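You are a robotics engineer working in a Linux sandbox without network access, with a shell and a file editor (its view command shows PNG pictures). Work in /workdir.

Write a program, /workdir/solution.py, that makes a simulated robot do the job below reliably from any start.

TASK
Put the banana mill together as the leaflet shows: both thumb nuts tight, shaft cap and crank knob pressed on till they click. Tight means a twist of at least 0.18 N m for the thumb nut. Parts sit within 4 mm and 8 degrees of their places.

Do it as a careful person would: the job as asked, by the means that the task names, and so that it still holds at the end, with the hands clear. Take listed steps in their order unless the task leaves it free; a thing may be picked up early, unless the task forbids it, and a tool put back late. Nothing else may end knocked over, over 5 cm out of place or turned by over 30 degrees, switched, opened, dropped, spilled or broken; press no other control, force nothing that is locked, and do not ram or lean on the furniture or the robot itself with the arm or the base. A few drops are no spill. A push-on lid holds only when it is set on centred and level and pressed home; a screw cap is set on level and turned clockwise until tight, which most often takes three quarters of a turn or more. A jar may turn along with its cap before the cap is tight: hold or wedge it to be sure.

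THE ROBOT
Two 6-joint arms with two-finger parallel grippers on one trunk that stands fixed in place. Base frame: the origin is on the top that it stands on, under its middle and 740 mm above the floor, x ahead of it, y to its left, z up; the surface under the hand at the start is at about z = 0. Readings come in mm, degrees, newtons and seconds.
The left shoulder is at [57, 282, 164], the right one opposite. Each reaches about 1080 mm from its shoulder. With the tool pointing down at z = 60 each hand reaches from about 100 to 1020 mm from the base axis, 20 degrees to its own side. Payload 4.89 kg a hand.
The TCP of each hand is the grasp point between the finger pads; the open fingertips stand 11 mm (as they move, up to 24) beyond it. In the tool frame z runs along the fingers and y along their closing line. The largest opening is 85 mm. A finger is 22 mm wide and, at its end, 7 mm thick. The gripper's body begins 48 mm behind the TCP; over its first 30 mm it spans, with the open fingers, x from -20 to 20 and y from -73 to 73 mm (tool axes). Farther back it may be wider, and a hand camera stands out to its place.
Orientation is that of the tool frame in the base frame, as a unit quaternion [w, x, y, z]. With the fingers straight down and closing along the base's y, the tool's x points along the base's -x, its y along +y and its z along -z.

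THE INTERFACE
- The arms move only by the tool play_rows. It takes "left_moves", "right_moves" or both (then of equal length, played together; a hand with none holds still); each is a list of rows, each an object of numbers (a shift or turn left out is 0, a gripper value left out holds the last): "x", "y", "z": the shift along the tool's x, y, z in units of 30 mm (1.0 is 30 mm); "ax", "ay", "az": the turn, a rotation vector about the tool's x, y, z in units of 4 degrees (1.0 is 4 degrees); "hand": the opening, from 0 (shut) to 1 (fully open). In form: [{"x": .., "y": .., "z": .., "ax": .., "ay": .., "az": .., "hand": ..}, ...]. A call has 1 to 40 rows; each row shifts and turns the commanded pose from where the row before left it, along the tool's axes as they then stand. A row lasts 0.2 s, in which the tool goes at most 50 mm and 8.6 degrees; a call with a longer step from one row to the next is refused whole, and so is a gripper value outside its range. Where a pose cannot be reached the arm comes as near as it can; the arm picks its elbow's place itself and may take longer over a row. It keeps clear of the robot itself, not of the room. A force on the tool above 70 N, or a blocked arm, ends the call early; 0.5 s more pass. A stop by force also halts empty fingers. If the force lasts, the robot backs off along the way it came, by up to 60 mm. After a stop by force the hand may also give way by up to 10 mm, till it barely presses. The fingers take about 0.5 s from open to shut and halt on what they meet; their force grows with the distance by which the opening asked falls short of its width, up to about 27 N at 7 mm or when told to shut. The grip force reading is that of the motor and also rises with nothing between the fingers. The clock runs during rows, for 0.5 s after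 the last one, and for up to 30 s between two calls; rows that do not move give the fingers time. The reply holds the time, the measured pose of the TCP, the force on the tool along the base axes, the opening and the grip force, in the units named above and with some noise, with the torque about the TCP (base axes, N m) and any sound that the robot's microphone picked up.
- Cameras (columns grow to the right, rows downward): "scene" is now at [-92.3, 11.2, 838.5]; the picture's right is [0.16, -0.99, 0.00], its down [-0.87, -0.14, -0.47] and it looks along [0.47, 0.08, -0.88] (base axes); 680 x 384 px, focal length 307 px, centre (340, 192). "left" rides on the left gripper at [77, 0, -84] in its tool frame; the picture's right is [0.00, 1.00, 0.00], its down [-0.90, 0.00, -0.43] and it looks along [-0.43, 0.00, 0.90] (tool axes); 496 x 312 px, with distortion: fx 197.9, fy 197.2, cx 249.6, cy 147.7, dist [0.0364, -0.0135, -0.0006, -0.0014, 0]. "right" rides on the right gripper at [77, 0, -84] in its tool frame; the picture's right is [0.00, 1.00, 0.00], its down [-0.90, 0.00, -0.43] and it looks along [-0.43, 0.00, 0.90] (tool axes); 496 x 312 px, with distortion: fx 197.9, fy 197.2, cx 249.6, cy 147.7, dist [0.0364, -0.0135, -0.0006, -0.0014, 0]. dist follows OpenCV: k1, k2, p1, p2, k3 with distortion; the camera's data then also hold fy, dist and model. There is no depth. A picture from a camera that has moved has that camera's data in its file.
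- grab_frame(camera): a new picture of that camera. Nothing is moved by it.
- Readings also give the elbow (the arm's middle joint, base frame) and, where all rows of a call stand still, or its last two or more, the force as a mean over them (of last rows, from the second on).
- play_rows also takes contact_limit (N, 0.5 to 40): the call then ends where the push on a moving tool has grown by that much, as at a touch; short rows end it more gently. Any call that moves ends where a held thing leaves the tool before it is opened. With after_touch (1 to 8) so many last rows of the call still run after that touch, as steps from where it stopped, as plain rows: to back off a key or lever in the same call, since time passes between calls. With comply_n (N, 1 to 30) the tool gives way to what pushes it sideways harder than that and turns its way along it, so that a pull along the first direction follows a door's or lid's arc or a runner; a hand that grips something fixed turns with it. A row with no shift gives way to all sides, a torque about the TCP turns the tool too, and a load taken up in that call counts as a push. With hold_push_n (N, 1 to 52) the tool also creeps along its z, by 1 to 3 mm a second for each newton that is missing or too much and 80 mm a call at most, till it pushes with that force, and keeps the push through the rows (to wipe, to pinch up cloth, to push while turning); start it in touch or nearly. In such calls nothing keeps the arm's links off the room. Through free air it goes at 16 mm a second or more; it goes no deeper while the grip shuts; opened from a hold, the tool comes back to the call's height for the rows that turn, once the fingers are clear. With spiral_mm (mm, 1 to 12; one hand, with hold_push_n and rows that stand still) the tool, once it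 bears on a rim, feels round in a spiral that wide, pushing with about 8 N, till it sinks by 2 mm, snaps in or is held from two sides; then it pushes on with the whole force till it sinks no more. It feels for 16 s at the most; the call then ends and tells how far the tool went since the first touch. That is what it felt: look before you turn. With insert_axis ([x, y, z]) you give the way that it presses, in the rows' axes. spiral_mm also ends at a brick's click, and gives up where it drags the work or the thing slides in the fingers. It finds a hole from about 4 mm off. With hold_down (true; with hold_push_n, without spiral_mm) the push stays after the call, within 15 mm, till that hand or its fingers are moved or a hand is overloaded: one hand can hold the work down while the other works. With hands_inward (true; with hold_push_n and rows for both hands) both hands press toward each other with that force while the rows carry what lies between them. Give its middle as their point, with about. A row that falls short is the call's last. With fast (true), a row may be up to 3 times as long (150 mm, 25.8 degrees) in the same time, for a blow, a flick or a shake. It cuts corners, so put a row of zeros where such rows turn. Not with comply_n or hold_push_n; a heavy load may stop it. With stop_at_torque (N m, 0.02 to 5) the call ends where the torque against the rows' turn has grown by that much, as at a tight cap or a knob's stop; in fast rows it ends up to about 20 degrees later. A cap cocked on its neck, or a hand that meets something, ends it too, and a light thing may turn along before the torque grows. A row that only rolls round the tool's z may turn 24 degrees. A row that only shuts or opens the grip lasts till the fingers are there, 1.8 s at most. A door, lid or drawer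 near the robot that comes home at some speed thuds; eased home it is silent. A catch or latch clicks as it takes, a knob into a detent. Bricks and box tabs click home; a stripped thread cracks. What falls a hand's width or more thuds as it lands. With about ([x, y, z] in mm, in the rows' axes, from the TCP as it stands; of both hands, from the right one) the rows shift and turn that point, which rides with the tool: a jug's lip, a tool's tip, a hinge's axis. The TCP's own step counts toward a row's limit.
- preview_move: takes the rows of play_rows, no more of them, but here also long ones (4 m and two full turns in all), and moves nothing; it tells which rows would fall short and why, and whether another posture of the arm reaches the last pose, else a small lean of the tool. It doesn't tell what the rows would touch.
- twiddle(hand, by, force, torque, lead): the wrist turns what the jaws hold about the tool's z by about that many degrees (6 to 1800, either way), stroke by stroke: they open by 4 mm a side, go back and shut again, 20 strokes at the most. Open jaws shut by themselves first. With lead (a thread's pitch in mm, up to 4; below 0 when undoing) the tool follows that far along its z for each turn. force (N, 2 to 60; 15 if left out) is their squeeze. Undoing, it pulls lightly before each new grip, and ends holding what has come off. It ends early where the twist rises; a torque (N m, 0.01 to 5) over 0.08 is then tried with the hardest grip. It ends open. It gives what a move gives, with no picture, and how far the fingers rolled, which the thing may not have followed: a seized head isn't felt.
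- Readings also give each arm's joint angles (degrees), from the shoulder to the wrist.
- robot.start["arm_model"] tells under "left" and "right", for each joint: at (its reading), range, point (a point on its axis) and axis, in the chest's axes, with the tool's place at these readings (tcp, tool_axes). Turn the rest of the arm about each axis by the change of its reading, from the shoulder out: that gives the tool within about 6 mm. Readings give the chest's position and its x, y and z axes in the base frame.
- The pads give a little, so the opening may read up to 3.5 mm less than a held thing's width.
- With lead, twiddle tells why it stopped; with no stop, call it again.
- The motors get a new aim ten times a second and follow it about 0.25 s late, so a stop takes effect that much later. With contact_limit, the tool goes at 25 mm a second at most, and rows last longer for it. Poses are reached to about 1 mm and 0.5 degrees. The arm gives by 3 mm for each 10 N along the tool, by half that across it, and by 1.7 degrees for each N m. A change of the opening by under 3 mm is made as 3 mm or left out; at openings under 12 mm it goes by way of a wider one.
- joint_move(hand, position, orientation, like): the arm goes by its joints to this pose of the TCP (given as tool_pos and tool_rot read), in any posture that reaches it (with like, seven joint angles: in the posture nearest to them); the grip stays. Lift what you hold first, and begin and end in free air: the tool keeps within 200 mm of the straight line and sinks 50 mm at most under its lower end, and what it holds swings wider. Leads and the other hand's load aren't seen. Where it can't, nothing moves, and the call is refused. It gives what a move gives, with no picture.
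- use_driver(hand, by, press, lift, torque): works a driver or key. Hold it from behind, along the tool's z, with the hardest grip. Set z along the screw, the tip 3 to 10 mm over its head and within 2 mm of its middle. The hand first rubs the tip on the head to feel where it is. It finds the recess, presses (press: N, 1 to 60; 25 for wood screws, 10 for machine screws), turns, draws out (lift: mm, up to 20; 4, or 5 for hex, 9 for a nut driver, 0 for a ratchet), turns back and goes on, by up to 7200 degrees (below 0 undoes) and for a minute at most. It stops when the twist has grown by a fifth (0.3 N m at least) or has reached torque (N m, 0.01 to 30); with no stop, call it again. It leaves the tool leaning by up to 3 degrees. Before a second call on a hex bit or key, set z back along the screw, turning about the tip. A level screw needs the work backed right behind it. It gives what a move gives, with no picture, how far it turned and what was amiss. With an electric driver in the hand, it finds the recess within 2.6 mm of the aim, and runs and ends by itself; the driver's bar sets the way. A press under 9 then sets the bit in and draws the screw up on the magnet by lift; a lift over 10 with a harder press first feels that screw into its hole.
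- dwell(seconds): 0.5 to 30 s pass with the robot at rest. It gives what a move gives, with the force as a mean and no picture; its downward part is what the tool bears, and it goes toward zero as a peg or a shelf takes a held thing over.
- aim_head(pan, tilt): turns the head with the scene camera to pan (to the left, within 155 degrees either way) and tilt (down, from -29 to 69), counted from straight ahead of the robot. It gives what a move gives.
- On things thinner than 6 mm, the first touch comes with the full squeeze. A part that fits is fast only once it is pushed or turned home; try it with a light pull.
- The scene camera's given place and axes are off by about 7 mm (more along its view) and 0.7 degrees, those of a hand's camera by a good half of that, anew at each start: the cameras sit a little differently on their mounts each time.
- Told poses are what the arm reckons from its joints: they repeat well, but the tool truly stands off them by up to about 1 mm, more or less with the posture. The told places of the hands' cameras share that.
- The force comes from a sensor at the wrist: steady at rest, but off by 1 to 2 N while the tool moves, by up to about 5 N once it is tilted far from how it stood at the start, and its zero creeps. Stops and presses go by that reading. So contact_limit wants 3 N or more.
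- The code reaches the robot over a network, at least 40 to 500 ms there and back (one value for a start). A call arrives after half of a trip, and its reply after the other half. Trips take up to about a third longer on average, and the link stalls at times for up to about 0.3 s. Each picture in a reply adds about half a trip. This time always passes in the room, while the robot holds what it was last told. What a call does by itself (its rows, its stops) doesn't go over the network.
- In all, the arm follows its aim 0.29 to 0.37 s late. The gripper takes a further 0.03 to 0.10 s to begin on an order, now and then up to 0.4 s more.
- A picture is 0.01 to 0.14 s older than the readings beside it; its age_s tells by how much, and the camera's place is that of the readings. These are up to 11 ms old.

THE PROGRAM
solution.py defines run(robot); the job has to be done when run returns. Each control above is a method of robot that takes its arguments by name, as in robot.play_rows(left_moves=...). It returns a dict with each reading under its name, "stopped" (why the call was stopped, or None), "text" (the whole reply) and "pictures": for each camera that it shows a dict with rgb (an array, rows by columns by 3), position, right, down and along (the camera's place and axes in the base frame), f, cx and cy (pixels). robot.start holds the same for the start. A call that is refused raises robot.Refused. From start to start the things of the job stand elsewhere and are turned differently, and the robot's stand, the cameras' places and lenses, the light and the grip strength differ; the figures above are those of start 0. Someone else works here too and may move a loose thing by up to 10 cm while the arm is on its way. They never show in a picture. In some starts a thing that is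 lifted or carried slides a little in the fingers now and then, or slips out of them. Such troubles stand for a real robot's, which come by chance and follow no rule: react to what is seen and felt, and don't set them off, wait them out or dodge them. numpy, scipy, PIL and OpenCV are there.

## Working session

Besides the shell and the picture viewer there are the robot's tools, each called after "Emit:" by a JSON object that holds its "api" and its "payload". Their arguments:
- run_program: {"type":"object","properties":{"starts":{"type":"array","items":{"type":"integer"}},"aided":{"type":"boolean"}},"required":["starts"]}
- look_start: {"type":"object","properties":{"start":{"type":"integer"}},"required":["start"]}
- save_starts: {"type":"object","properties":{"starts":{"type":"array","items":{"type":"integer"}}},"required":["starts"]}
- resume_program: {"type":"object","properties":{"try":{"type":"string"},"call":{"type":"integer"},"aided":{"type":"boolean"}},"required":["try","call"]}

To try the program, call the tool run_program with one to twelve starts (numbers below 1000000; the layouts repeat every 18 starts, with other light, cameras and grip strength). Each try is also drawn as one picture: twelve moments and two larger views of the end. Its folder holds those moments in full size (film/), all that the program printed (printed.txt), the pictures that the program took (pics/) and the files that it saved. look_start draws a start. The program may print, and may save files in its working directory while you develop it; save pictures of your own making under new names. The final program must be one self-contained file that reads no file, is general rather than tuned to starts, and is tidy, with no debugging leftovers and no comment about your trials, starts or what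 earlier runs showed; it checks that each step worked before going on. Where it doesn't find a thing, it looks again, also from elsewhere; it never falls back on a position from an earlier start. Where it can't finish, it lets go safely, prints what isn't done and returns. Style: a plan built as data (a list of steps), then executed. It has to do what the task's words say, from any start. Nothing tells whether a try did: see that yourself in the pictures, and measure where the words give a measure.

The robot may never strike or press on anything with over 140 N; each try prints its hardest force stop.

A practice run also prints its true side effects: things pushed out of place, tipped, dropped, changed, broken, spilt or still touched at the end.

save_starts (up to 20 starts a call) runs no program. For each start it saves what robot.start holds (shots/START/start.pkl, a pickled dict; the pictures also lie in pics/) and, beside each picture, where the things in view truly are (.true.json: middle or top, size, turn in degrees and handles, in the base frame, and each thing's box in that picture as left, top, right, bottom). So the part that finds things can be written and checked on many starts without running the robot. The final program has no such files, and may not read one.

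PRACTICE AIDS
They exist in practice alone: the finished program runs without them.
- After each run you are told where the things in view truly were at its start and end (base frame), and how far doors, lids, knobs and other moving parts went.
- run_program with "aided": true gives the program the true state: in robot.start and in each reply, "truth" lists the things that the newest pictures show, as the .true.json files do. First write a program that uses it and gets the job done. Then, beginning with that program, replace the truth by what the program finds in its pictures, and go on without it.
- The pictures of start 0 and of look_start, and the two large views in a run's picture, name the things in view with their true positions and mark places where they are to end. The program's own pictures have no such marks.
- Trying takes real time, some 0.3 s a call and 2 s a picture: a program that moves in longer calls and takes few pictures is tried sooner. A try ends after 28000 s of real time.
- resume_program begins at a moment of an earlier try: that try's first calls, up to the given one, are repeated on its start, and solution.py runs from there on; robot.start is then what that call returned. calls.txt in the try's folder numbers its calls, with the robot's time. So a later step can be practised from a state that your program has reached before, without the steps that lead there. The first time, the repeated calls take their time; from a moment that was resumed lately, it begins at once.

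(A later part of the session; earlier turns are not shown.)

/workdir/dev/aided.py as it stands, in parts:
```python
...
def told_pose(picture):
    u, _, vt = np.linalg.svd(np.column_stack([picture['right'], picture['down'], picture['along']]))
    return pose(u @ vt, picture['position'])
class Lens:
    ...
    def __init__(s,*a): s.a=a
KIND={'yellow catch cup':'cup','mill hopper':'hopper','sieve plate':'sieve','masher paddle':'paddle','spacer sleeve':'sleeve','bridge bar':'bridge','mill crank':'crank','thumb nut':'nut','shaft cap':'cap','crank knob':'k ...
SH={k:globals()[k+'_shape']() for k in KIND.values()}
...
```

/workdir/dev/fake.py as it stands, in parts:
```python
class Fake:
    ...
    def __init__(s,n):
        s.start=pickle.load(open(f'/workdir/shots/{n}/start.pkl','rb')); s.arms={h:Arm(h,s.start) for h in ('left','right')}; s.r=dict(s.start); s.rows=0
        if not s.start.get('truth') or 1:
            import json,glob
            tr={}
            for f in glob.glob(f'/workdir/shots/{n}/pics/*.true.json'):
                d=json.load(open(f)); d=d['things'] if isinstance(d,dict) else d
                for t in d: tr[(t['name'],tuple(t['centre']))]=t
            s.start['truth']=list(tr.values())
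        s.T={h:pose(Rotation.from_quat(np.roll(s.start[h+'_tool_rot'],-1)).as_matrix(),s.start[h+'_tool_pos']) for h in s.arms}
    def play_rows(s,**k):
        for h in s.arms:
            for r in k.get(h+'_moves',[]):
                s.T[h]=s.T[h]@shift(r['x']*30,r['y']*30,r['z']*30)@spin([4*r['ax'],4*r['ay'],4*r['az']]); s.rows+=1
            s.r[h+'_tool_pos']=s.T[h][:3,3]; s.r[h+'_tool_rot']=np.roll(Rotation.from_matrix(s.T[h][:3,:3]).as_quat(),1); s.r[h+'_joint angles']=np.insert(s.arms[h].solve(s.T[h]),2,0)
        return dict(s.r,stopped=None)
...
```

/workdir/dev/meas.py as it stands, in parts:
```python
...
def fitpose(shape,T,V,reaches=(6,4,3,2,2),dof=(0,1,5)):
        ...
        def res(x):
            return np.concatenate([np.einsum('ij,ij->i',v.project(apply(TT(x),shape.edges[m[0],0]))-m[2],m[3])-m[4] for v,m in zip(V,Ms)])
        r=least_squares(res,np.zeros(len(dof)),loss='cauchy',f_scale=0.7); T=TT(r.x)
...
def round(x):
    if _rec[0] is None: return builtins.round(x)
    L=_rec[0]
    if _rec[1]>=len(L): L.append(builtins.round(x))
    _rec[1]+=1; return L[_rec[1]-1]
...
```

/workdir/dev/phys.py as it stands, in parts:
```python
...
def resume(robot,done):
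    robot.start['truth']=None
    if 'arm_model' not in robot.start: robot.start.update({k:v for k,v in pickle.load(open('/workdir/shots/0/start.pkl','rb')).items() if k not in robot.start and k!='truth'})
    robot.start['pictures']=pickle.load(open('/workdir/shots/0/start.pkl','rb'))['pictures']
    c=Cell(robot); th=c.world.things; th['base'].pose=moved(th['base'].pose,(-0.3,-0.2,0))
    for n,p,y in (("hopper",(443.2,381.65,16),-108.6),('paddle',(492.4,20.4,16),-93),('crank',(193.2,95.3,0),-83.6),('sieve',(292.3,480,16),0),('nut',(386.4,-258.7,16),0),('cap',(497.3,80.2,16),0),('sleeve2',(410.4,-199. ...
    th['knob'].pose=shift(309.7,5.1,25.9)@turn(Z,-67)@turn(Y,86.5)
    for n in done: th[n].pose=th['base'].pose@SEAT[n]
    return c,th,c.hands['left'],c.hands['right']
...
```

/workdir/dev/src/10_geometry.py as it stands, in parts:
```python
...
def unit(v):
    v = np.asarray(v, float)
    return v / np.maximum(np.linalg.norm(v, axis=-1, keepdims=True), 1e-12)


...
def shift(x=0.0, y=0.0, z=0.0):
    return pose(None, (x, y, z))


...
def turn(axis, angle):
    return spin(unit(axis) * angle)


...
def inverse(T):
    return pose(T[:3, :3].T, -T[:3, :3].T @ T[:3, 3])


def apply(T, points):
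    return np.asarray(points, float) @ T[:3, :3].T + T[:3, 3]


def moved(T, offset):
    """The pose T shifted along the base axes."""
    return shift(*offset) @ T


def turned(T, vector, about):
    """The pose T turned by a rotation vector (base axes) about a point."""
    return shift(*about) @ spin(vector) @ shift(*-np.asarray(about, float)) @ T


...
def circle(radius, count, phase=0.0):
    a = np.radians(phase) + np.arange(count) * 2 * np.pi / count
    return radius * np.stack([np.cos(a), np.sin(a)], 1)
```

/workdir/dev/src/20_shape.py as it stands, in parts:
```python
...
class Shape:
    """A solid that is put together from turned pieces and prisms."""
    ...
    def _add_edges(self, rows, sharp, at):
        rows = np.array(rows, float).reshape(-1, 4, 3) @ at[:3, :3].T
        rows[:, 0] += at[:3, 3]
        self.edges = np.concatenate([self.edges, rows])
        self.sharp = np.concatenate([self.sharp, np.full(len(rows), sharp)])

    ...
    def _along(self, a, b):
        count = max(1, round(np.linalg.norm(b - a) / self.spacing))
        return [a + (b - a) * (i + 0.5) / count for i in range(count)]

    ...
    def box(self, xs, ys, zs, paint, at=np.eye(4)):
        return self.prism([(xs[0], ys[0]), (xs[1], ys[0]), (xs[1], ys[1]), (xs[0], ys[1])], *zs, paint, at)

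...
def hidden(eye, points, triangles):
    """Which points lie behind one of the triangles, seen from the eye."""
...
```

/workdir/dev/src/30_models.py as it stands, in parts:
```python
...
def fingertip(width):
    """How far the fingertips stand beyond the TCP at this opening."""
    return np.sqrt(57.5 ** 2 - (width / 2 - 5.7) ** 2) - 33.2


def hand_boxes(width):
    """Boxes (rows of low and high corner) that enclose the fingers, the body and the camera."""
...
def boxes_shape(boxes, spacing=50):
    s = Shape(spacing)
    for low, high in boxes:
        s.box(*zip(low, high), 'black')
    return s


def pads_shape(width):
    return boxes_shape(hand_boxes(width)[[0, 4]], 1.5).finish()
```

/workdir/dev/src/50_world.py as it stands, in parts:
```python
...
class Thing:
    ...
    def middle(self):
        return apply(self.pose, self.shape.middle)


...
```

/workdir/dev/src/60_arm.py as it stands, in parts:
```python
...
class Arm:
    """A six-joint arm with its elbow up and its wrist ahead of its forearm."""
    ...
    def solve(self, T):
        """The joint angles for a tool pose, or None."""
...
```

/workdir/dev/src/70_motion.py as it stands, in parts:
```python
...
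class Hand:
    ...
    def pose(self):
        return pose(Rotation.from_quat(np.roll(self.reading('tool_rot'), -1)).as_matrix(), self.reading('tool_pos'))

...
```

View /workdir/pics/m.png

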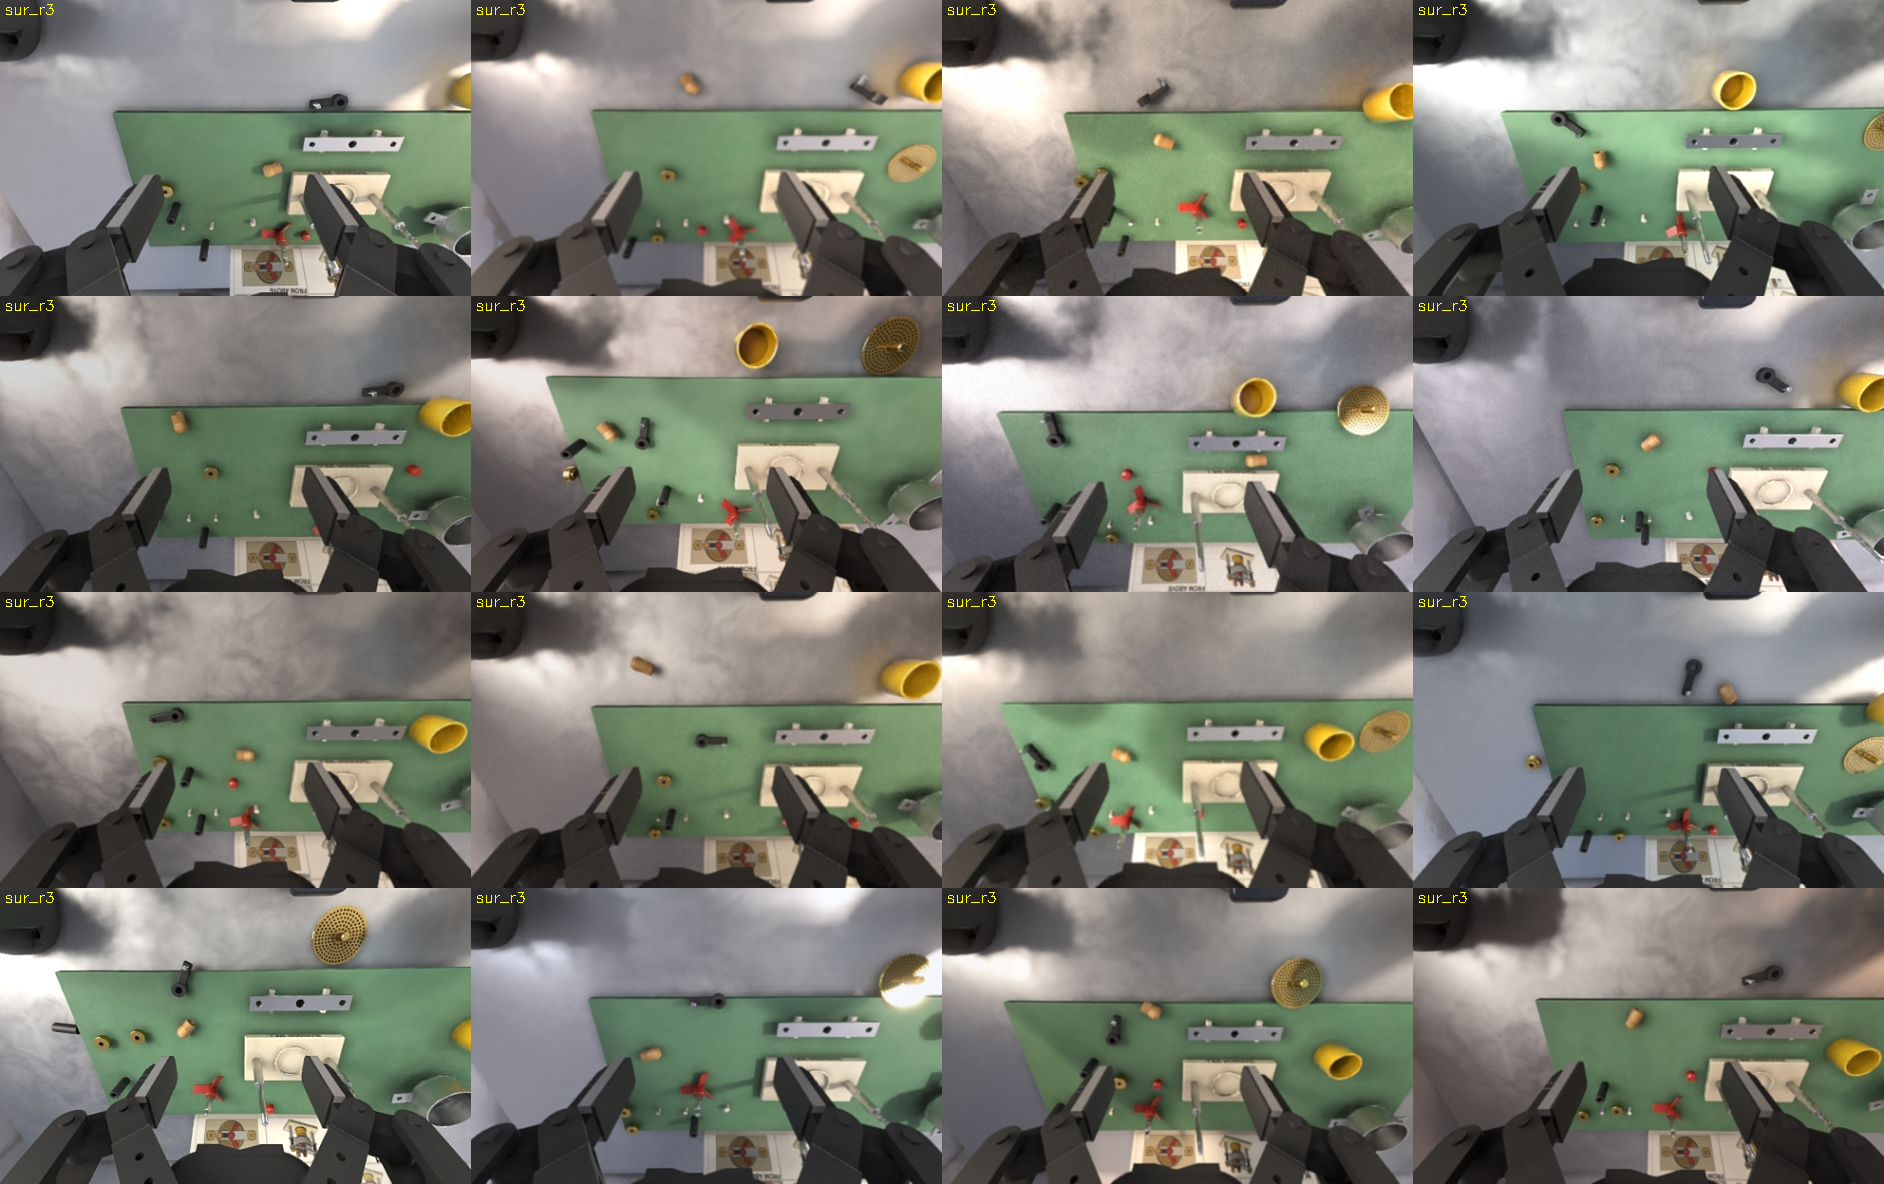

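```bash
cd /workdir/dev; cat > src/40_vision.py <<'E'


# ---------------------------------------------------------------------------
# Pictures, and fitting shapes to them.
# ---------------------------------------------------------------------------

def told_pose(picture):
    u, _, vt = np.linalg.svd(np.column_stack([picture['right'], picture['down'], picture['along']]))
    return pose(u @ vt, picture['position'])


def ramp(value, low, high):
    return np.clip((value - low) / (high - low), 0, 1)


def paint_maps(image):
    return {}


class View:
    """A picture, the place of its camera and the parts of the robot that stand in its way."""

    def __init__(self, picture, camera, screens, beads):
        self.camera, self.screens, self.beads = camera, screens, beads
        self.focal = np.array([picture['f'], picture.get('fy', picture['f'])])
        self.centre = np.array([picture['cx'], picture['cy']]) - 0.5
        self.distortion = np.array(picture.get('dist', np.zeros(5)), float)
        self.image = cv2.GaussianBlur(picture['rgb'].astype(np.float32), (0, 0), 0.5)
        self.size = np.array(self.image.shape[1::-1])
        gx, gy = (cv2.Sobel(self.image, -1, i, 1 - i) / 8 for i in (1, 0))
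        xx, yy, xy = (gx * gx).sum(2), (gy * gy).sum(2), (gx * gy).sum(2)
        self.grain = 2.5 + 1.5 * np.sqrt(np.median(xx + yy))
        self.contours = np.dstack([xx - yy, 2 * xy]) / (xx + yy + (2 * self.grain) ** 2)[..., None]
        self.paints = paint_maps(self.image)

    @property
    def eye(self):
        return self.camera[:3, 3]

    def project(self, points):
        q = apply(inverse(self.camera), points)
        depth = np.maximum(q[..., 2], 1)
        x, y = q[..., 0] / depth, q[..., 1] / depth
        r2 = np.minimum(x * x + y * y, 3)
        k1, k2, p1, p2, k3 = self.distortion
        k = 1 + r2 * (k1 + r2 * (k2 + r2 * k3))
        return np.stack([x * k + 2 * p1 * x * y + p2 * (r2 + 2 * x * x),
                         y * k + 2 * p2 * x * y + p1 * (r2 + 2 * y * y)], -1) * self.focal + self.centre

    def shows(self, points, screens=()):
        """Which points are in the picture with nothing of the robot or of the screens before them."""
        pixels = self.project(points)
        shown = ((pixels > 3) & (pixels < self.size - 4)).all(1)
        rays, beads = points[shown] - self.eye, self.beads[:, :3] - self.eye
        length = np.linalg.norm(rays, axis=1, keepdims=True)
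        along = rays @ beads.T / length
        behind = ((beads ** 2).sum(1) - along ** 2 < self.beads[:, 3] ** 2) & (along > 0) & (along < length)
        shown[shown] = ~behind.any(1)
        for triangles in (self.screens, *screens):
            shown[shown] = ~hidden(self.eye, points[shown], triangles)
        return shown


def visible_edges(shape, T, view, screens=(), most=500):
    """The shape's edge points that a view shows, their outward normals in it, and which lie on the outline."""
    eye = apply(inverse(T), view.eye)
    points, directions, first, second = shape.edges.transpose(1, 0, 2)
    front = [np.einsum('ij,ij->i', eye - points, normals) > 0 for normals in (first, second)]
    outline = front[0] != front[1]
    index = np.flatnonzero(outline | (shape.sharp & front[0] & front[1]))
    stride = 1 + len(index) // most
    index = index[::stride]
    lifted = points[index] + 0.5 * unit(first[index] + second[index]) + 0.5 * unit(eye - points[index])
    shown = view.shows(apply(T, lifted), screens)
    shown[shown] = ~hidden(eye, lifted[shown], shape.triangles)
    index, lifted = index[shown], lifted[shown]
    pixels = view.project(apply(T, points[index]))
    tangents = view.project(apply(T, points[index] + unit(directions[index]))) - pixels
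    normals = unit(tangents[:, ::-1] * (1, -1))
    outward = np.einsum('ij,ij->i', view.project(apply(T, lifted)) - pixels, normals)
    lengths = np.linalg.norm(tangents, axis=1) * shape.spacing * stride
    return points[index], normals * np.where(outward < 0, -1, 1)[:, None], outline[index], lengths


def sample(image, pixels):
    pixels = pixels.astype(np.float32)
    return cv2.remap(image, pixels[..., 0], pixels[..., 1], cv2.INTER_CUBIC, borderMode=cv2.BORDER_REPLICATE)


def edge_candidates(view, pixels, normals, reach):
    """Where the colour changes fastest along each normal, and how clearly."""
    steps = np.arange(-reach - 1, reach + 1.1, 0.5)
    line = pixels[:, None] + steps[:, None] * normals[:, None]
    profile = sample(view.image, line)
    change = np.linalg.norm(profile[:, 2:] - profile[:, :-2], axis=2)
    before, here, after = change[:, :-2], change[:, 1:-1], change[:, 2:]
    offsets = steps[2:-2] + 0.25 * np.clip((before - after) / np.minimum(before - 2 * here + after, -1e-6), -1, 1)
    facing = np.einsum('ijk,ik->ij', sample(view.contours, line[:, 2:-2]), doubled(normals))
    return offsets, ((here >= before) & (here > after)) * ramp(facing, 0.1, 0.9) * np.sqrt(here / 50)


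def doubled(normals):
    """Directions at twice their angle, so that opposite ones become equal."""
    return np.column_stack([normals[:, 0] ** 2 - normals[:, 1] ** 2, 2 * normals[:, 0] * normals[:, 1]])


def align(sightings, spreads, reaches, start=None):
    """Adjust numbers, each about 0 by its spread, till edges lie on those of the pictures.

    sightings(numbers) lists (view, shape, pose, screens). Returns the numbers.
    """
    spreads = np.array(spreads, float)
    x = np.zeros(len(spreads)) if start is None else np.array(start, float)
    for reach in reaches:
        nudged = [sightings(x + 0.01 * e) for e in np.eye(len(x))]
        found = []
        for i, (view, shape, T, screens) in enumerate(sightings(x)):
            points, normals, outline, lengths = visible_edges(shape, T, view, screens)
            if len(points):
                pixels = view.project(apply(T, points))
                slopes = [np.einsum('ij,ij->i', view.project(apply(n[i][2], points)) - pixels, normals) / 0.01
                          for n in nudged]
                weights = np.minimum(lengths, 4) / 10 * np.where(outline, 1, 0.5)
                found.append((np.column_stack(slopes), weights, *edge_candidates(view, pixels, normals, reach)))
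        if not found:
            break
        slopes, weights, offsets, strengths = map(np.concatenate, zip(*found))
        step = np.zeros(len(x))
        for blur in np.geomspace(reach * 0.6, max(0.6, reach * 0.2), 8):
            belief = strengths * np.exp(-0.5 * ((offsets - (slopes @ step)[:, None]) / blur) ** 2)
            total = belief.sum(1) + 1e-9
            weighted = slopes.T * weights * total / (total + 0.15) / max(0.5, blur * 0.6) ** 2
            step = np.linalg.solve(weighted @ slopes + np.diag(spreads ** -2),
                                   weighted @ ((belief * offsets).sum(1) / total) - x / spreads ** 2)
        x = x + step
    return x


def nudged(T, numbers, about):
    """The pose T shifted along and turned round the base axes."""
    return moved(turned(T, numbers[3:6], about), numbers[:3])
E
cat > lab.py <<'E'
import pickle,glob,os,sys,json,time
for f in sorted(glob.glob('/workdir/dev/src/[1-6]*.py')): exec(compile(open(f).read(),f,'exec'))
np.set_printoptions(precision=2,suppress=True,linewidth=170)
KIND={'yellow catch cup':'cup','mill hopper':'hopper','sieve plate':'sieve','masher paddle':'paddle','spacer sleeve':'sleeve','bridge bar':'bridge','mill crank':'crank','thumb nut':'nut','shaft cap':'cap','crank knob':'knob','mill base':'base'}
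SH={k:globals()[k+'_shape']() for k in KIND.values()}
START0=pickle.load(open('/workdir/shots/0/start.pkl','rb'))
ARMS={h:Arm(h,START0) for h in ('left','right')}
def toolpose(st,h): return pose(Rotation.from_quat(np.roll(st[h+'_tool_rot'],-1)).as_matrix(),st[h+'_tool_pos'])
def load(f,mounts=None):
    d=pickle.load(open(f,'rb')); st=d['state']; cam=d['cam']; tools={h:toolpose(st,h) for h in ARMS}
    scr=np.concatenate([apply(tools[h],boxes_shape(hand_boxes(st[h+'_width'])[:9 if h==cam else 13]+[[-1],[1]]).triangles) for h in ARMS])
    beads=np.concatenate([np.concatenate(ARMS[h].beads(np.delete(st[h+'_joint angles'],2))[:2 if h==cam else 3]) for h in ARMS])
    told=inverse(tools[cam])@told_pose(d['pic'])
    v=View(d['pic'],tools[cam]@(mounts[cam] if mounts else told),scr,beads)
    v.tool=tools[cam]; v.told=told; v.cam=cam; v.state=st; v.name=os.path.basename(f)[:-4]; v.rgb=d['pic']['rgb']; v.width=st[cam+'_width']
    return v
def truths(n):
    tr={}
    for f in glob.glob(f'/workdir/data/{n}/*.pkl'):
        d=pickle.load(open(f,'rb')); d=d.get('state',d)
        for t in d.get('truth') or []: tr[(t['name'],tuple(np.round(np.array(t['centre'])/12)) if t['name'] in('thumb nut','spacer sleeve') else 0)]=t
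    return list(tr.values())
def overlay(v,items,size=300,margin=10,box=None,gam=0.8,col=(255,0,255)):
    pts=[v.project(apply(T,visible_edges(s,T,v,sc[0] if sc else ())[0])) for s,T,*sc in items]
    pts=np.concatenate(pts) if pts else np.zeros((0,2))
    if box is None:
        q=np.concatenate([v.project(apply(T,s.corners)) for s,T,*_ in items]); q=np.clip(q,0,v.size)
        c=(q.min(0)+q.max(0))/2; h=(q.max(0)-q.min(0)).max()/2+margin
    else: c,h=np.array(box[:2]),box[2]
    k=size/(2*h); M=np.array([[k,0,size/2-k*c[0]],[0,k,size/2-k*c[1]]])
    im=cv2.warpAffine((255*(v.rgb[:,:,::-1]/255.)**gam).astype(np.uint8),M,(size,size),flags=cv2.INTER_CUBIC)
    for p in pts@M[:,:2].T+M[:,2]:
        if np.abs(p).max()<5000: cv2.circle(im,(int(p[0]*16),int(p[1]*16)),13,col,-1,cv2.LINE_AA,4)
    cv2.putText(im,getattr(v,'name',''),(4,14),0,0.5,(0,255,255),1)
    return im
def sheet(ims,cols,out='/workdir/pics/m.png'):
    ims=list(ims)
    while len(ims)%cols: ims.append(ims[0]*0)
    cv2.imwrite(out,np.vstack([np.hstack(ims[i:i+cols]) for i in range(0,len(ims),cols)]))
E
cat > c4.py <<'E'
exec(open('lab.py').read())
out={}
for n in range(18):
    tr=truths(n); b=[t for t in tr if t['name']=='mill base'][0]; T0=shift(*b['centre'][:2],16)@turn(Z,b['yaw'])
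    out[n]={}
    for cam in ('left','right'):
        V=[load(f) for f in sorted(glob.glob(f'/workdir/data/{n}/*_{cam[0]}?.pkl'))]
        M0=V[0].told
        def mount(x): return nudged(M0,x[6:],M0[:3,3])
        def sight(x):
            T=nudged(T0,x[:6],T0[:3,3]); M=mount(x)
            return [(v,SH['base'],v.camera@inverse(v.tool@M)@T,()) for v in V]
        t0=time.time(); x=align(sight,[10,10,5,.3,.3,5]+[5]*3+[1]*3,(6,4,2,2))
        print(n,cam[0],len(V),x[:6],x[6:],M0[:3,3],round(time.time()-t0,1)); out[n][cam]=mount(x)
pickle.dump(out,open('mounts.pkl','wb'))
E
python3 c4.py
```

```text
0 l 9 [ 0.05  0.24 -0.05  0.14  0.05  0.08] [ 6.13 -0.85 -1.18 -0.13 -0.25  0.39] [ 76.64  -0.43 -84.89] 0.1
0 r 9 [-0.04  0.14 -0.   -0.17  0.01 -0.03] [-2.55  1.91  3.81 -0.4   0.46 -0.07] [ 75.9   -0.78 -83.9 ] 0.1
1 l 9 [-0.43 -0.26 -0.23  0.07  0.05  0.15] [ 1.1   0.3   5.91  0.03  0.11 -0.42] [ 76.63   0.78 -85.75] 0.1
1 r 9 [-1.02  0.02  0.11 -0.13  0.1  -0.03] [-1.49  2.85 -8.11  0.11  0.28  0.19] [ 77.07   0.71 -84.04] 0.1
2 l 9 [-0.14 -0.5  -0.01  0.05  0.02 -0.05] [-5.62  3.3   7.31 -0.59  0.19  0.19] [ 77.27   0.12 -85.05] 0.1
2 r 9 [ 0.21 -0.02 -0.31 -0.08  0.16  0.02] [-1.19 -1.66  0.64 -0.14  0.01 -0.12] [ 76.07  -0.29 -83.85] 0.1
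3 l 9 [-0.45  0.05 -0.31 -0.02  0.18  0.  ] [ 0.69 -2.68  3.79 -0.05  0.25  0.17] [ 76.7   -0.25 -85.3 ] 0.1
3 r 9 [-0.33 -0.06  0.23 -0.15  0.16 -0.01] [-1.27  3.14 -4.71  0.51  0.06  0.18] [ 76.3   -0.87 -84.1 ] 0.1
4 l 9 [-0.13 -0.49 -0.75 -0.05 -0.03  0.01] [-5.2   0.68  4.28  0.18 -0.35 -0.06] [ 76.74   0.36 -85.19] 0.1
4 r 9 [-0.13 -0.59  0.46 -0.23  0.18 -0.07] [ 4.32  1.17 -7.09  0.19 -0.09  0.48] [ 76.33   0.68 -84.05] 0.1
5 l 9 [-0.98 -0.31  1.31  0.08  0.32  0.07] [ 1.7  -3.07 -4.56 -0.41  0.33  0.11] [ 76.54   0.41 -85.09] 0.1
5 r 9 [-0.29  0.05  0.19 -0.25  0.23 -0.04] [-0.71  4.85 -7.18 -0.04  0.3   0.3 ] [ 76.31  -0.24 -84.24] 0.1
6 l 9 [-0.27  0.14  0.04  0.07  0.06  0.08] [-4.9  -1.68  2.75 -0.31  0.28  0.01] [ 77.07   0.42 -84.85] 0.1
6 r 9 [ 0.01  0.35 -0.46 -0.08  0.09  0.03] [-0.07  1.7  -1.8   0.57 -0.18  0.52] [ 77.     0.46 -84.2 ] 0.1
7 l 9 [-0.59  0.07  0.02  0.04  0.23  0.  ] [-0.93 -2.17 -3.53 -0.34 -0.48 -0.33] [ 77.33   0.26 -85.35] 0.1
7 r 9 [-0.04  0.04  0.31 -0.18  0.08 -0.1 ] [-1.    4.81 -3.56  0.09  0.06 -0.28] [ 77.84  -0.02 -83.79] 0.1
8 l 9 [-0.54 -0.1  -0.1   0.03  0.06  0.05] [ 2.9  -3.6  -0.07 -0.12 -0.12  0.15] [ 77.1    0.12 -85.2 ] 0.1
8 r 9 [-0.05 -0.4   0.02 -0.25  0.03 -0.05] [ 4.44  3.14  5.05  0.03  0.18 -0.1 ] [ 76.8   -0.61 -84.3 ] 0.1
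9 l 9 [-0.51 -0.07  0.21 -0.07  0.12  0.01] [  3.42  -0.82 -12.61  -0.46  -0.03   0.13] [ 75.64  -0.05 -82.35] 0.1
9 r 9 [ 0.18 -0.83  0.47 -0.24  0.21 -0.13] [ 3.98  5.95 -8.74  0.53  0.26  0.12] [ 76.83  -0.87 -83.89] 0.1
10 l 9 [-0.36 -0.34  0.47 -0.12  0.17  0.07] [-1.86 -1.27  1.6  -0.23 -0.04 -0.07] [ 76.87  -0.25 -85.25] 0.1
10 r 9 [-0.64 -0.6   0.29 -0.29  0.15  0.08] [ 1.34  0.39 -4.54  0.48 -0.33  0.18] [ 76.37  -0.81 -84.25] 0.1
11 l 9 [-0.38 -0.12  0.55  0.04  0.14 -0.  ] [-6.17 -1.06 -0.17 -0.18  0.07  0.45] [ 76.94  -0.15 -84.79] 0.1
11 r 9 [-0.45  0.01 -0.47 -0.19  0.17 -0.01] [ 1.54  1.18 -3.35 -0.06  0.67  0.29] [ 76.17   0.15 -84.05] 0.1
12 l 9 [ 0.32 -0.14  0.1  -0.01  0.    0.06] [-4.56  2.82  1.05  0.04 -0.35  0.29] [ 76.67  -0.02 -85.45] 0.1
12 r 9 [-0.44  0.01  0.9  -0.17  0.15  0.08] [ 0.84  2.72 -3.29 -0.12 -0.37  0.27] [ 75.9   0.3 -84.1] 0.1
13 l 9 [-0.22 -0.04  0.88  0.12  0.13  0.06] [-4.36  5.   -2.99  0.09  0.29  0.41] [ 77.4   -0.37 -85.2 ] 0.1
13 r 9 [ 1.15  0.17  0.53  0.06 -0.11  0.1 ] [ 0.31 -1.52 -0.7  -0.04  0.08 -0.19] [ 77.3   -1.09 -84.3 ] 0.1
14 l 9 [-1.09 -0.31 -0.22  0.06  0.12  0.06] [-2.95  2.27  7.65 -0.45  0.04 -0.12] [ 76.47   0.69 -84.95] 0.1
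14 r 9 [-0.57 -0.45 -0.25 -0.21  0.06  0.1 ] [ 0.85 -0.52 -9.45  0.6   0.44  0.48] [ 77.     0.59 -84.11] 0.1
15 l 9 [-0.02  0.13  0.79  0.07  0.1   0.02] [ 0.17  1.44 -7.2  -0.42  0.4   0.07] [ 76.53  -0.02 -85.35] 0.1
15 r 9 [ 0.69  0.    0.19 -0.13  0.11 -0.16] [-4.7   3.44  2.15  0.37  0.16  0.1 ] [ 75.77  -0.04 -84.15] 0.1
16 l 9 [-1.02  0.17  0.66  0.19  0.18  0.21] [ 0.33 -1.25  3.74 -0.17  0.32  0.36] [ 76.6   -0.52 -85.5 ] 0.1
16 r 9 [-0.45 -0.44  0.53 -0.18  0.15 -0.1 ] [ 7.02  2.12 -6.44 -0.    0.25  0.17] [ 76.5   -0.86 -84.2 ] 0.1
17 l 9 [-0.16 -0.36  0.93 -0.11  0.21  0.09] [-0.64  2.22  0.7  -0.14  0.06  0.07] [ 77.34  -0.12 -84.89] 0.1
17 r 9 [-0.59  0.03 -0.19 -0.29  0.14  0.08] [-1.84 -0.43 -0.02  0.69  0.44 -0.08] [ 77.3   -0.69 -84.2 ] 0.1
```

```bash
cd /workdir/dev; cat > c5.py <<'E'
exec(open('lab.py').read())
M=pickle.load(open('mounts.pkl','rb')); ims=[]
for n in (0,1,2,9,14,16):
    for cam in ('left','right'):
        v=load(f'/workdir/data/{n}/cal_{cam[0]}0.pkl',M[n]); v.screens=v.screens[:0]
        s=pads_shape(v.width)
        c=v.project(apply(v.tool,(11,46,-10)))
        ims.append(overlay(v,[(s,v.tool)],450,box=(*c,42),gam=0.6))
sheet(ims,4)
E
python3 c5.py
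```

```text
(no output)
```

View /workdir/pics/m.png

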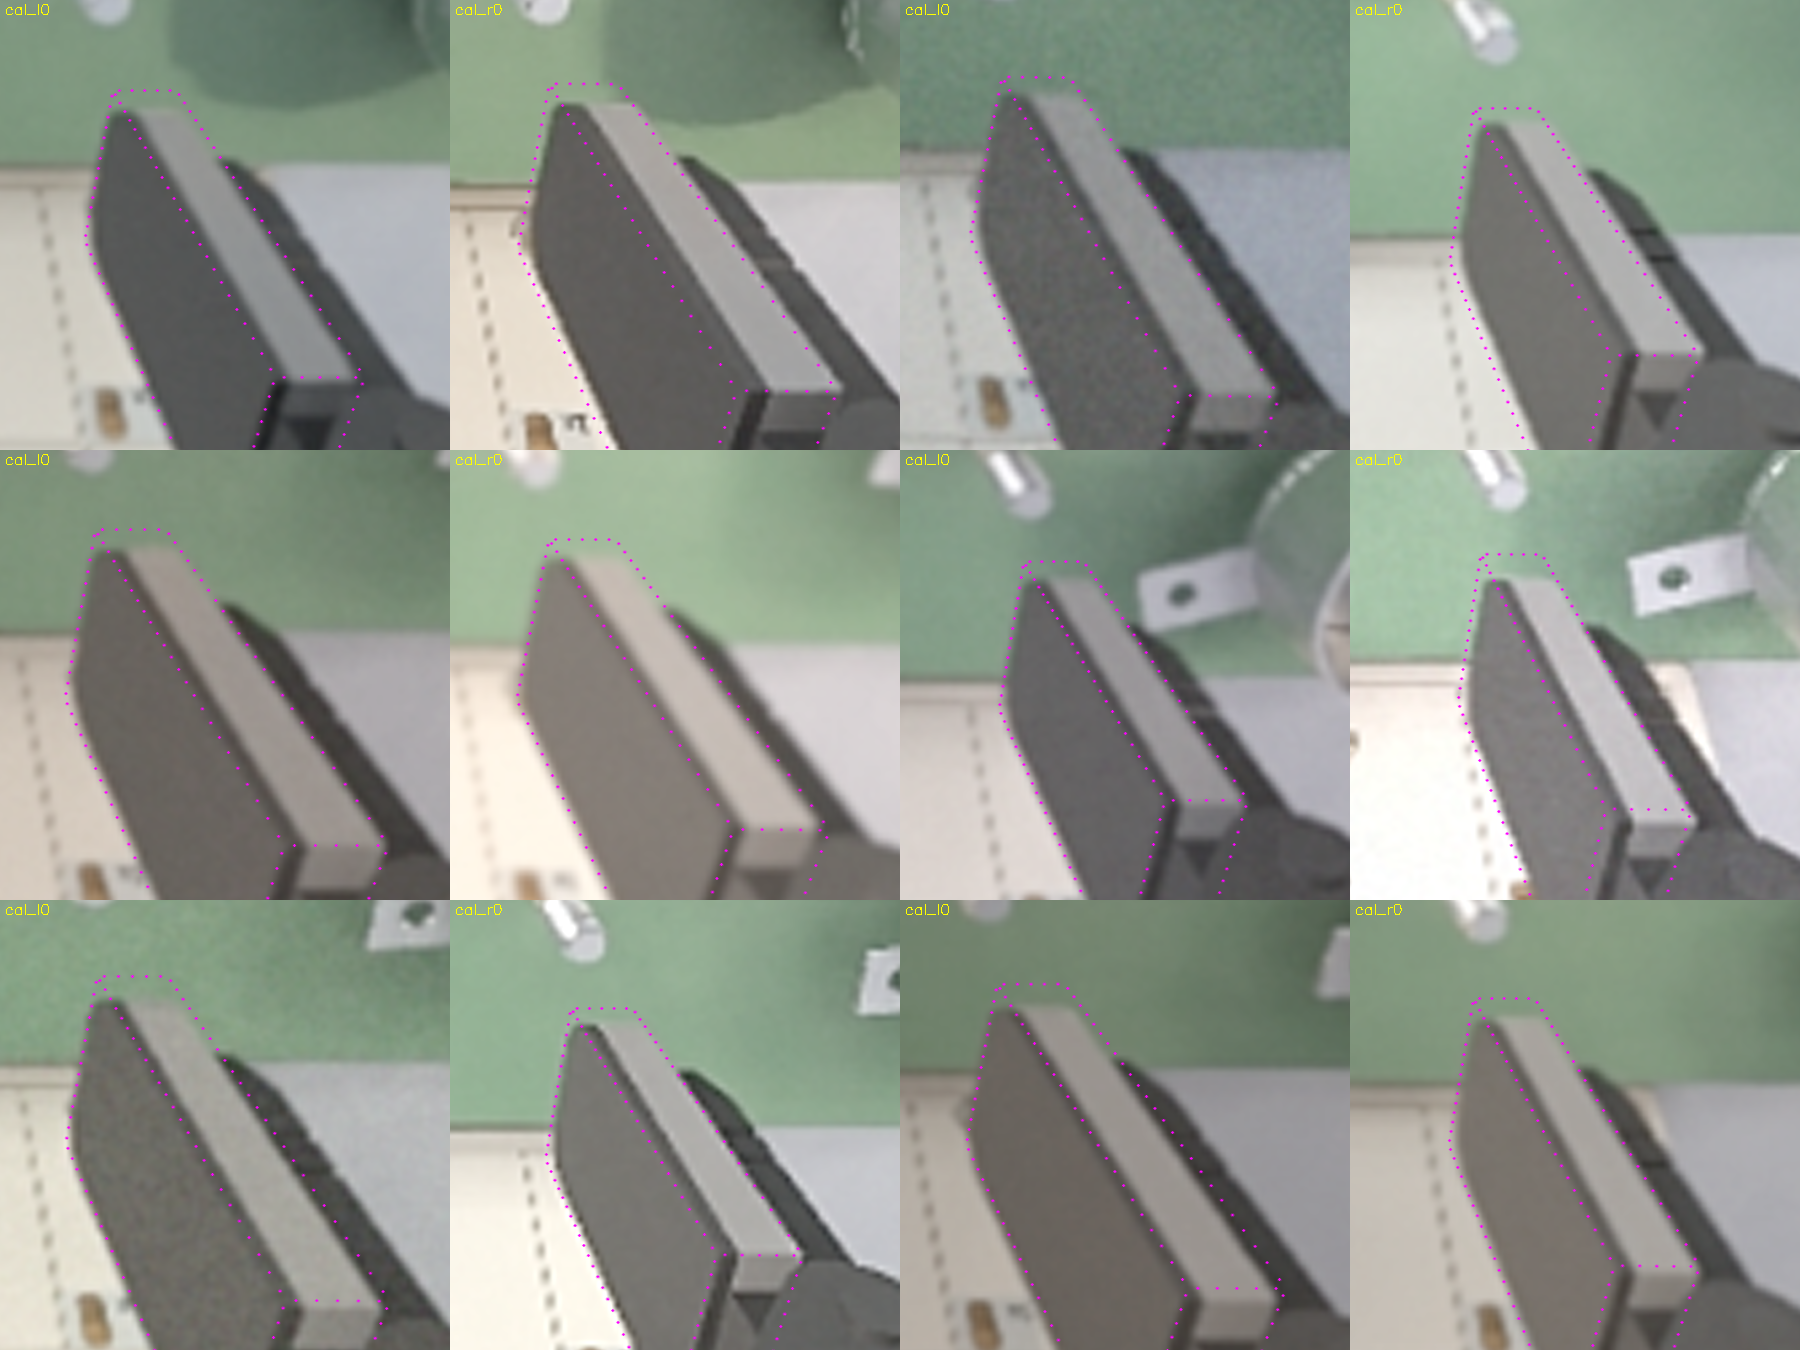

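```bash
cd /workdir/dev; cat > c6.py <<'E'
exec(open('lab.py').read())
M=pickle.load(open('mounts.pkl','rb'))
def line(a,b,n):
    s=Shape(1.5); a=np.array(a,float); b=np.array(b,float)
    s._add_edges([[p,b-a,X,X] for p in s._along(a,b)],True,np.eye(4)); s.triangles=np.zeros((0,3,3)); return s
R=[]
for n in range(18):
    for cam in ('left','right'):
        V=[load(f,M[n]) for f in sorted(glob.glob(f'/workdir/data/{n}/cal_{cam[0]}?.pkl'))]
        for v in V: v.screens=v.screens[:0]
        w=V[0].width; h=w/2; tip=fingertip(w); P=[h+1.4,h+6.9,tip-37.4,tip-3.7]
        L=[]
        for sg in (1,-1):
            L+=[(line((11,sg*P[0],P[2]+2),(11,sg*P[0],P[3]-2),0),sg*Y),(line((11,sg*P[1],P[2]+2),(11,sg*P[1],P[3]-2),0),sg*Y),(line((11,sg*P[0]+sg*.5,P[2]),(11,sg*P[1]-sg*.5,P[2]),0),Z),(line((11,sg*P[0]+sg*.5,P[3]),(11,sg*P[1]-sg*.5,P[3]),0),Z)]
        def sight(x): return [(v,s,v.tool@shift(*(d*x[i%4]+Y*x[4])),()) for v in V for i,(s,d) in enumerate(L)]
        x=align(sight,[3]*5,(4,3,2,2)); R.append(x); print(n,cam[0],w,x)
R=np.array(R); print(np.median(R,0),R.std(0)); print(np.median(R[::2],0),np.median(R[1::2],0))
E
python3 c6.py
```

```text
0 l 85.3 [ 0.23 -0.03 -0.31  0.43 -0.45]
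0 r 85.3 [ 0.38 -0.   -0.15  0.41  0.59]
1 l 85.1 [ 0.52  0.28  0.14  1.01 -0.18]
1 r 85.1 [0.63 0.38 0.18 0.88 0.45]
2 l 85.0 [ 0.5   0.27 -0.17  0.65 -0.29]
2 r 85.0 [ 0.12 -0.01  0.14  0.61 -0.43]
3 l 85.3 [ 0.16 -0.07 -0.03  0.65 -0.24]
3 r 85.3 [ 0.14 -0.18 -0.6  -0.3   0.35]
4 l 85.2 [ 0.11 -0.33 -0.35 -0.02 -0.25]
4 r 85.2 [ 0.08 -0.18 -1.06 -0.5   0.25]
5 l 85.3 [-0.49 -0.72 -2.21 -2.07 -1.04]
5 r 85.3 [ 0.33  0.   -0.53  0.02  0.56]
6 l 85.3 [ 0.49  0.24 -0.03  0.56 -0.2 ]
6 r 85.3 [ 0.22 -0.15  0.1   0.83  0.59]
7 l 85.3 [-0.09 -0.26 -0.9  -0.4  -0.5 ]
7 r 85.3 [ 0.32  0.01 -0.55 -0.08  0.53]
8 l 85.0 [ 0.56  0.28 -0.4   0.35 -0.51]
8 r 85.0 [0.49 0.24 0.17 0.81 0.53]
9 l 85.2 [ 0.18 -0.06 -0.55  0.14 -0.17]
9 r 85.2 [-0.06 -0.45 -1.6  -1.14  0.41]
10 l 85.1 [ 0.01 -0.21 -1.11 -0.6  -0.24]
10 r 85.1 [ 0.2  -0.1  -1.3  -0.91  0.21]
11 l 85.3 [-0.03 -0.42 -1.09 -0.91 -0.38]
11 r 85.3 [ 0.13 -0.11 -0.18  0.11  0.31]
12 l 85.2 [ 0.3  -0.09 -0.18  0.25 -0.18]
12 r 85.2 [ 0.11 -0.06 -0.67 -0.38  0.15]
13 l 85.3 [ 0.14 -0.15 -1.33 -0.7  -0.33]
13 r 85.3 [-0.32 -0.71 -1.05 -0.81 -1.11]
14 l 85.2 [ 0.29 -0.03 -0.6   0.08 -0.63]
14 r 85.2 [ 0.34 -0.07 -0.08  0.53  0.18]
15 l 85.1 [ 0.33 -0.04 -1.   -0.61 -0.2 ]
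15 r 85.1 [ 0.04 -0.29 -0.83 -0.51  0.42]
16 l 85.2 [ 0.32  0.07 -1.08 -0.09 -1.02]
16 r 85.2 [ 0.09 -0.18 -0.82  0.23  0.03]
17 l 85.1 [ 0.04 -0.17 -1.3  -0.9   0.08]
17 r 85.1 [ 0.02 -0.3  -0.7  -0.13  0.4 ]
[ 0.17 -0.08 -0.57  0.   -0.17] [0.23 0.24 0.56 0.67 0.47]
[ 0.21 -0.07 -0.57  0.03 -0.27] [ 0.13 -0.11 -0.57 -0.03  0.37]
```

```bash
cd /workdir/dev; cat >> lab.py <<'E'
def truth_things(n):
    out=[]
    for t in truths(n):
        if t['name'] not in KIND: continue
        k=KIND[t['name']]; sh=SH[k]; R=turn(Z,t['yaw']); mid=sh.middle.copy()
        if k=='knob': R=turn(Z,t['yaw']+90)@turn(Y,t['tilt'])
        if k=='base': mid[2]=77
        if k=='paddle': mid=np.array([6.5,0,37])
        out.append((k,shift(*t['centre'])@R@shift(*-mid),t))
    return out
def all_views(n,pat='*_??'):
    M=pickle.load(open('/workdir/dev/mounts.pkl','rb'))
    return [load(f,M[n]) for f in sorted(glob.glob(f'/workdir/data/{n}/{pat}.pkl'))]
E
cat > col.py <<'E'
exec(open('lab.py').read())
from collections import defaultdict
D=defaultdict(list); rng=np.random.default_rng(0)
for n in range(18):
    th=truth_things(n); b=[T for k,T,t in th if k=='base'][0]
    for v in all_views(n):
        lab=np.zeros(v.image.shape[:2],np.uint8)
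        for k,T,t in th:
            for tri in v.project(apply(T,SH[k].triangles)): cv2.fillConvexPoly(lab,tri.round().astype(np.int32),1)
        for k,T,t in th:
            if t['tilt']>3 and k!='knob': continue
            s=SH[k]; eye=apply(inverse(T),v.eye); d=unit(eye-s.skin); ok=np.einsum('ij,ij->i',d,s.skin_normals)>0.3
            p=s.skin[ok]+0.5*d[ok]; pa=s.skin_paints[ok]
            ok=v.shows(apply(T,p),[apply(U,SH[j].triangles) for j,U,_ in th if U is not T and np.linalg.norm(U[:2,3]-T[:2,3])<200]); ok[ok]=~hidden(eye,p[ok],s.triangles)
            uv=v.project(apply(T,p[ok])).round().astype(int); pa=pa[ok]
            er=cv2.erode(lab,np.ones((3,3),np.uint8)); ok=er[uv[:,1],uv[:,0]]>0
            for q in set(pa):
                c=v.image[uv[:,1],uv[:,0]][ok&(pa==q)]
                if len(c): D[k+'_'+q].append(np.column_stack([c,np.full(len(c),np.median(v.image.max(2)))])[rng.choice(len(c),30)])
        p=np.column_stack([rng.uniform(80,540,600),rng.uniform(-450,550,600),np.zeros(600)]); q=abs(apply(inverse(b),p))
        on=(q[:,0]<390)&(q[:,1]<155); off=(q[:,0]>425)|(q[:,1]>190); p[on,2]=16
        di=cv2.dilate(lab,np.ones((7,7),np.uint8))
        for name,m in (('board',on),('table',off)):
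            P=p[m][v.shows(p[m])]; uv=v.project(P).round().astype(int); c=v.image[uv[:,1],uv[:,0]][di[uv[:,1],uv[:,0]]==0]
            if len(c): D[name].append(np.column_stack([c,np.full(len(c),np.median(v.image.max(2)))])[rng.choice(len(c),60)])
D={k:np.concatenate(x) for k,x in D.items()}; pickle.dump(D,open('col.pkl','wb'))
E
python3 col.py; cat > col2.py <<'E'
import pickle,numpy as np,cv2
D=pickle.load(open('col.pkl','rb')); ims=[]
for k in sorted(D):
    c=D[k]; hsv=cv2.cvtColor((c[None,:,:3]/255).astype(np.float32),cv2.COLOR_RGB2HSV)[0]; h=(hsv[:,0]+60)%360-60
    q=(2,10,50,90,98); print(f'{k:14s}','H',np.percentile(h,q).round(),'S',np.percentile(hsv[:,1],q).round(2),'V',np.percentile(hsv[:,2]*255,q).round(),'Vrel',np.percentile(hsv[:,2]*255/c[:,3],q).round(2))
    im=np.full((220,440,3),255,np.uint8)
    for x in range(-60,300,20): cv2.line(im,(int((x+60)*1.2),0),(int((x+60)*1.2),220),(225,225,225) if x%60 else (170,170,170))
    for y in range(0,11,2): cv2.line(im,(0,210-20*y),(440,210-20*y),(210,210,210))
    for (x,s),col in zip(zip(h,hsv[:,1]),c): im[min(219,int(210-200*s)),int((x+60)*1.2)]=col[2::-1]*0.8
    cv2.putText(im,k,(250,20),0,0.6,(0,0,0),1); ims.append(im)
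while len(ims)%4: ims.append(ims[0]*0)
cv2.imwrite('/workdir/pics/m.png',np.vstack([np.hstack(ims[i:i+4]) for i in range(0,len(ims),4)]))
E
python3 col2.py
```

```text
base_cream     H [32. 34. 38. 48. 61.] S [0.1  0.14 0.22 0.28 0.32] V [ 88. 136. 192. 243. 255.] Vrel [0.78 1.21 1.6  1.85 2.08]
base_steel     H [ 26.  33.  43.  88. 160.] S [0.03 0.09 0.2  0.28 0.32] V [ 70.  88. 125. 173. 199.] Vrel [0.66 0.77 1.05 1.33 1.51]
board          H [ 90.  98. 112. 131. 139.] S [0.17 0.21 0.25 0.29 0.31] V [ 67.  86. 119. 155. 182.] Vrel [0.61 0.76 0.98 1.21 1.38]
bridge_steel   H [-29.  15.  50. 229. 270.] S [0.   0.02 0.07 0.17 0.27] V [ 38.  82. 129. 224. 255.] Vrel [0.32 0.71 1.06 1.65 2.14]
cap_red        H [ 2.  4.  7. 16. 30.] S [0.38 0.53 0.68 0.77 0.82] V [ 50.  68. 133. 195. 234.] Vrel [0.43 0.59 1.12 1.52 1.71]
crank_black    H [-27.  15.  67. 232. 273.] S [0.02 0.04 0.11 0.24 0.35] V [  9.  21.  48.  99. 152.] Vrel [0.08 0.18 0.41 0.81 1.16]
crank_steel    H [-18.  21.  96. 216. 262.] S [0.01 0.03 0.1  0.22 0.27] V [ 27.  40.  78. 155. 226.] Vrel [0.25 0.36 0.65 1.29 1.85]
cup_yellow     H [31. 35. 42. 53. 84.] S [0.2  0.4  0.78 0.99 1.  ] V [ 46.  63. 113. 204. 242.] Vrel [0.44 0.57 0.96 1.6  1.85]
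hopper_steel   H [-15.  21.  88. 207. 253.] S [0.01 0.03 0.11 0.24 0.29] V [ 37.  51.  88. 134. 171.] Vrel [0.33 0.44 0.73 1.06 1.39]
knob_wood      H [ 27.  29.  33.  90. 123.] S [0.09 0.24 0.47 0.57 0.61] V [ 41.  68. 130. 207. 246.] Vrel [0.37 0.58 1.08 1.59 1.89]
nut_brass      H [37. 39. 45. 69. 79.] S [0.11 0.37 0.52 0.66 0.82] V [ 35.  47.  99. 189. 253.] Vrel [0.3  0.41 0.83 1.55 2.02]
paddle_red     H [ 2.  4.  7. 12. 20.] S [0.35 0.49 0.68 0.8  0.84] V [ 57.  76. 117. 179. 224.] Vrel [0.48 0.64 0.97 1.42 1.72]
paddle_steel   H [  5.   9.  47. 108. 186.] S [0.04 0.1  0.23 0.63 0.73] V [ 59.  71. 100. 142. 171.] Vrel [0.55 0.63 0.81 1.11 1.35]
sieve_brass    H [34. 37. 40. 51. 74.] S [0.02 0.24 0.48 0.61 0.73] V [ 65.  86. 146. 232. 254.] Vrel [0.55 0.73 1.18 1.93 2.4 ]
sleeve_black   H [  8.  36.  96. 179. 240.] S [0.03 0.06 0.15 0.27 0.37] V [11. 20. 34. 59. 84.] Vrel [0.09 0.18 0.28 0.47 0.67]
table          H [-33.   6.  32. 248. 280.] S [0.   0.02 0.07 0.16 0.26] V [ 62.  99. 145. 221. 255.] Vrel [0.53 0.86 1.16 1.82 2.34]
```

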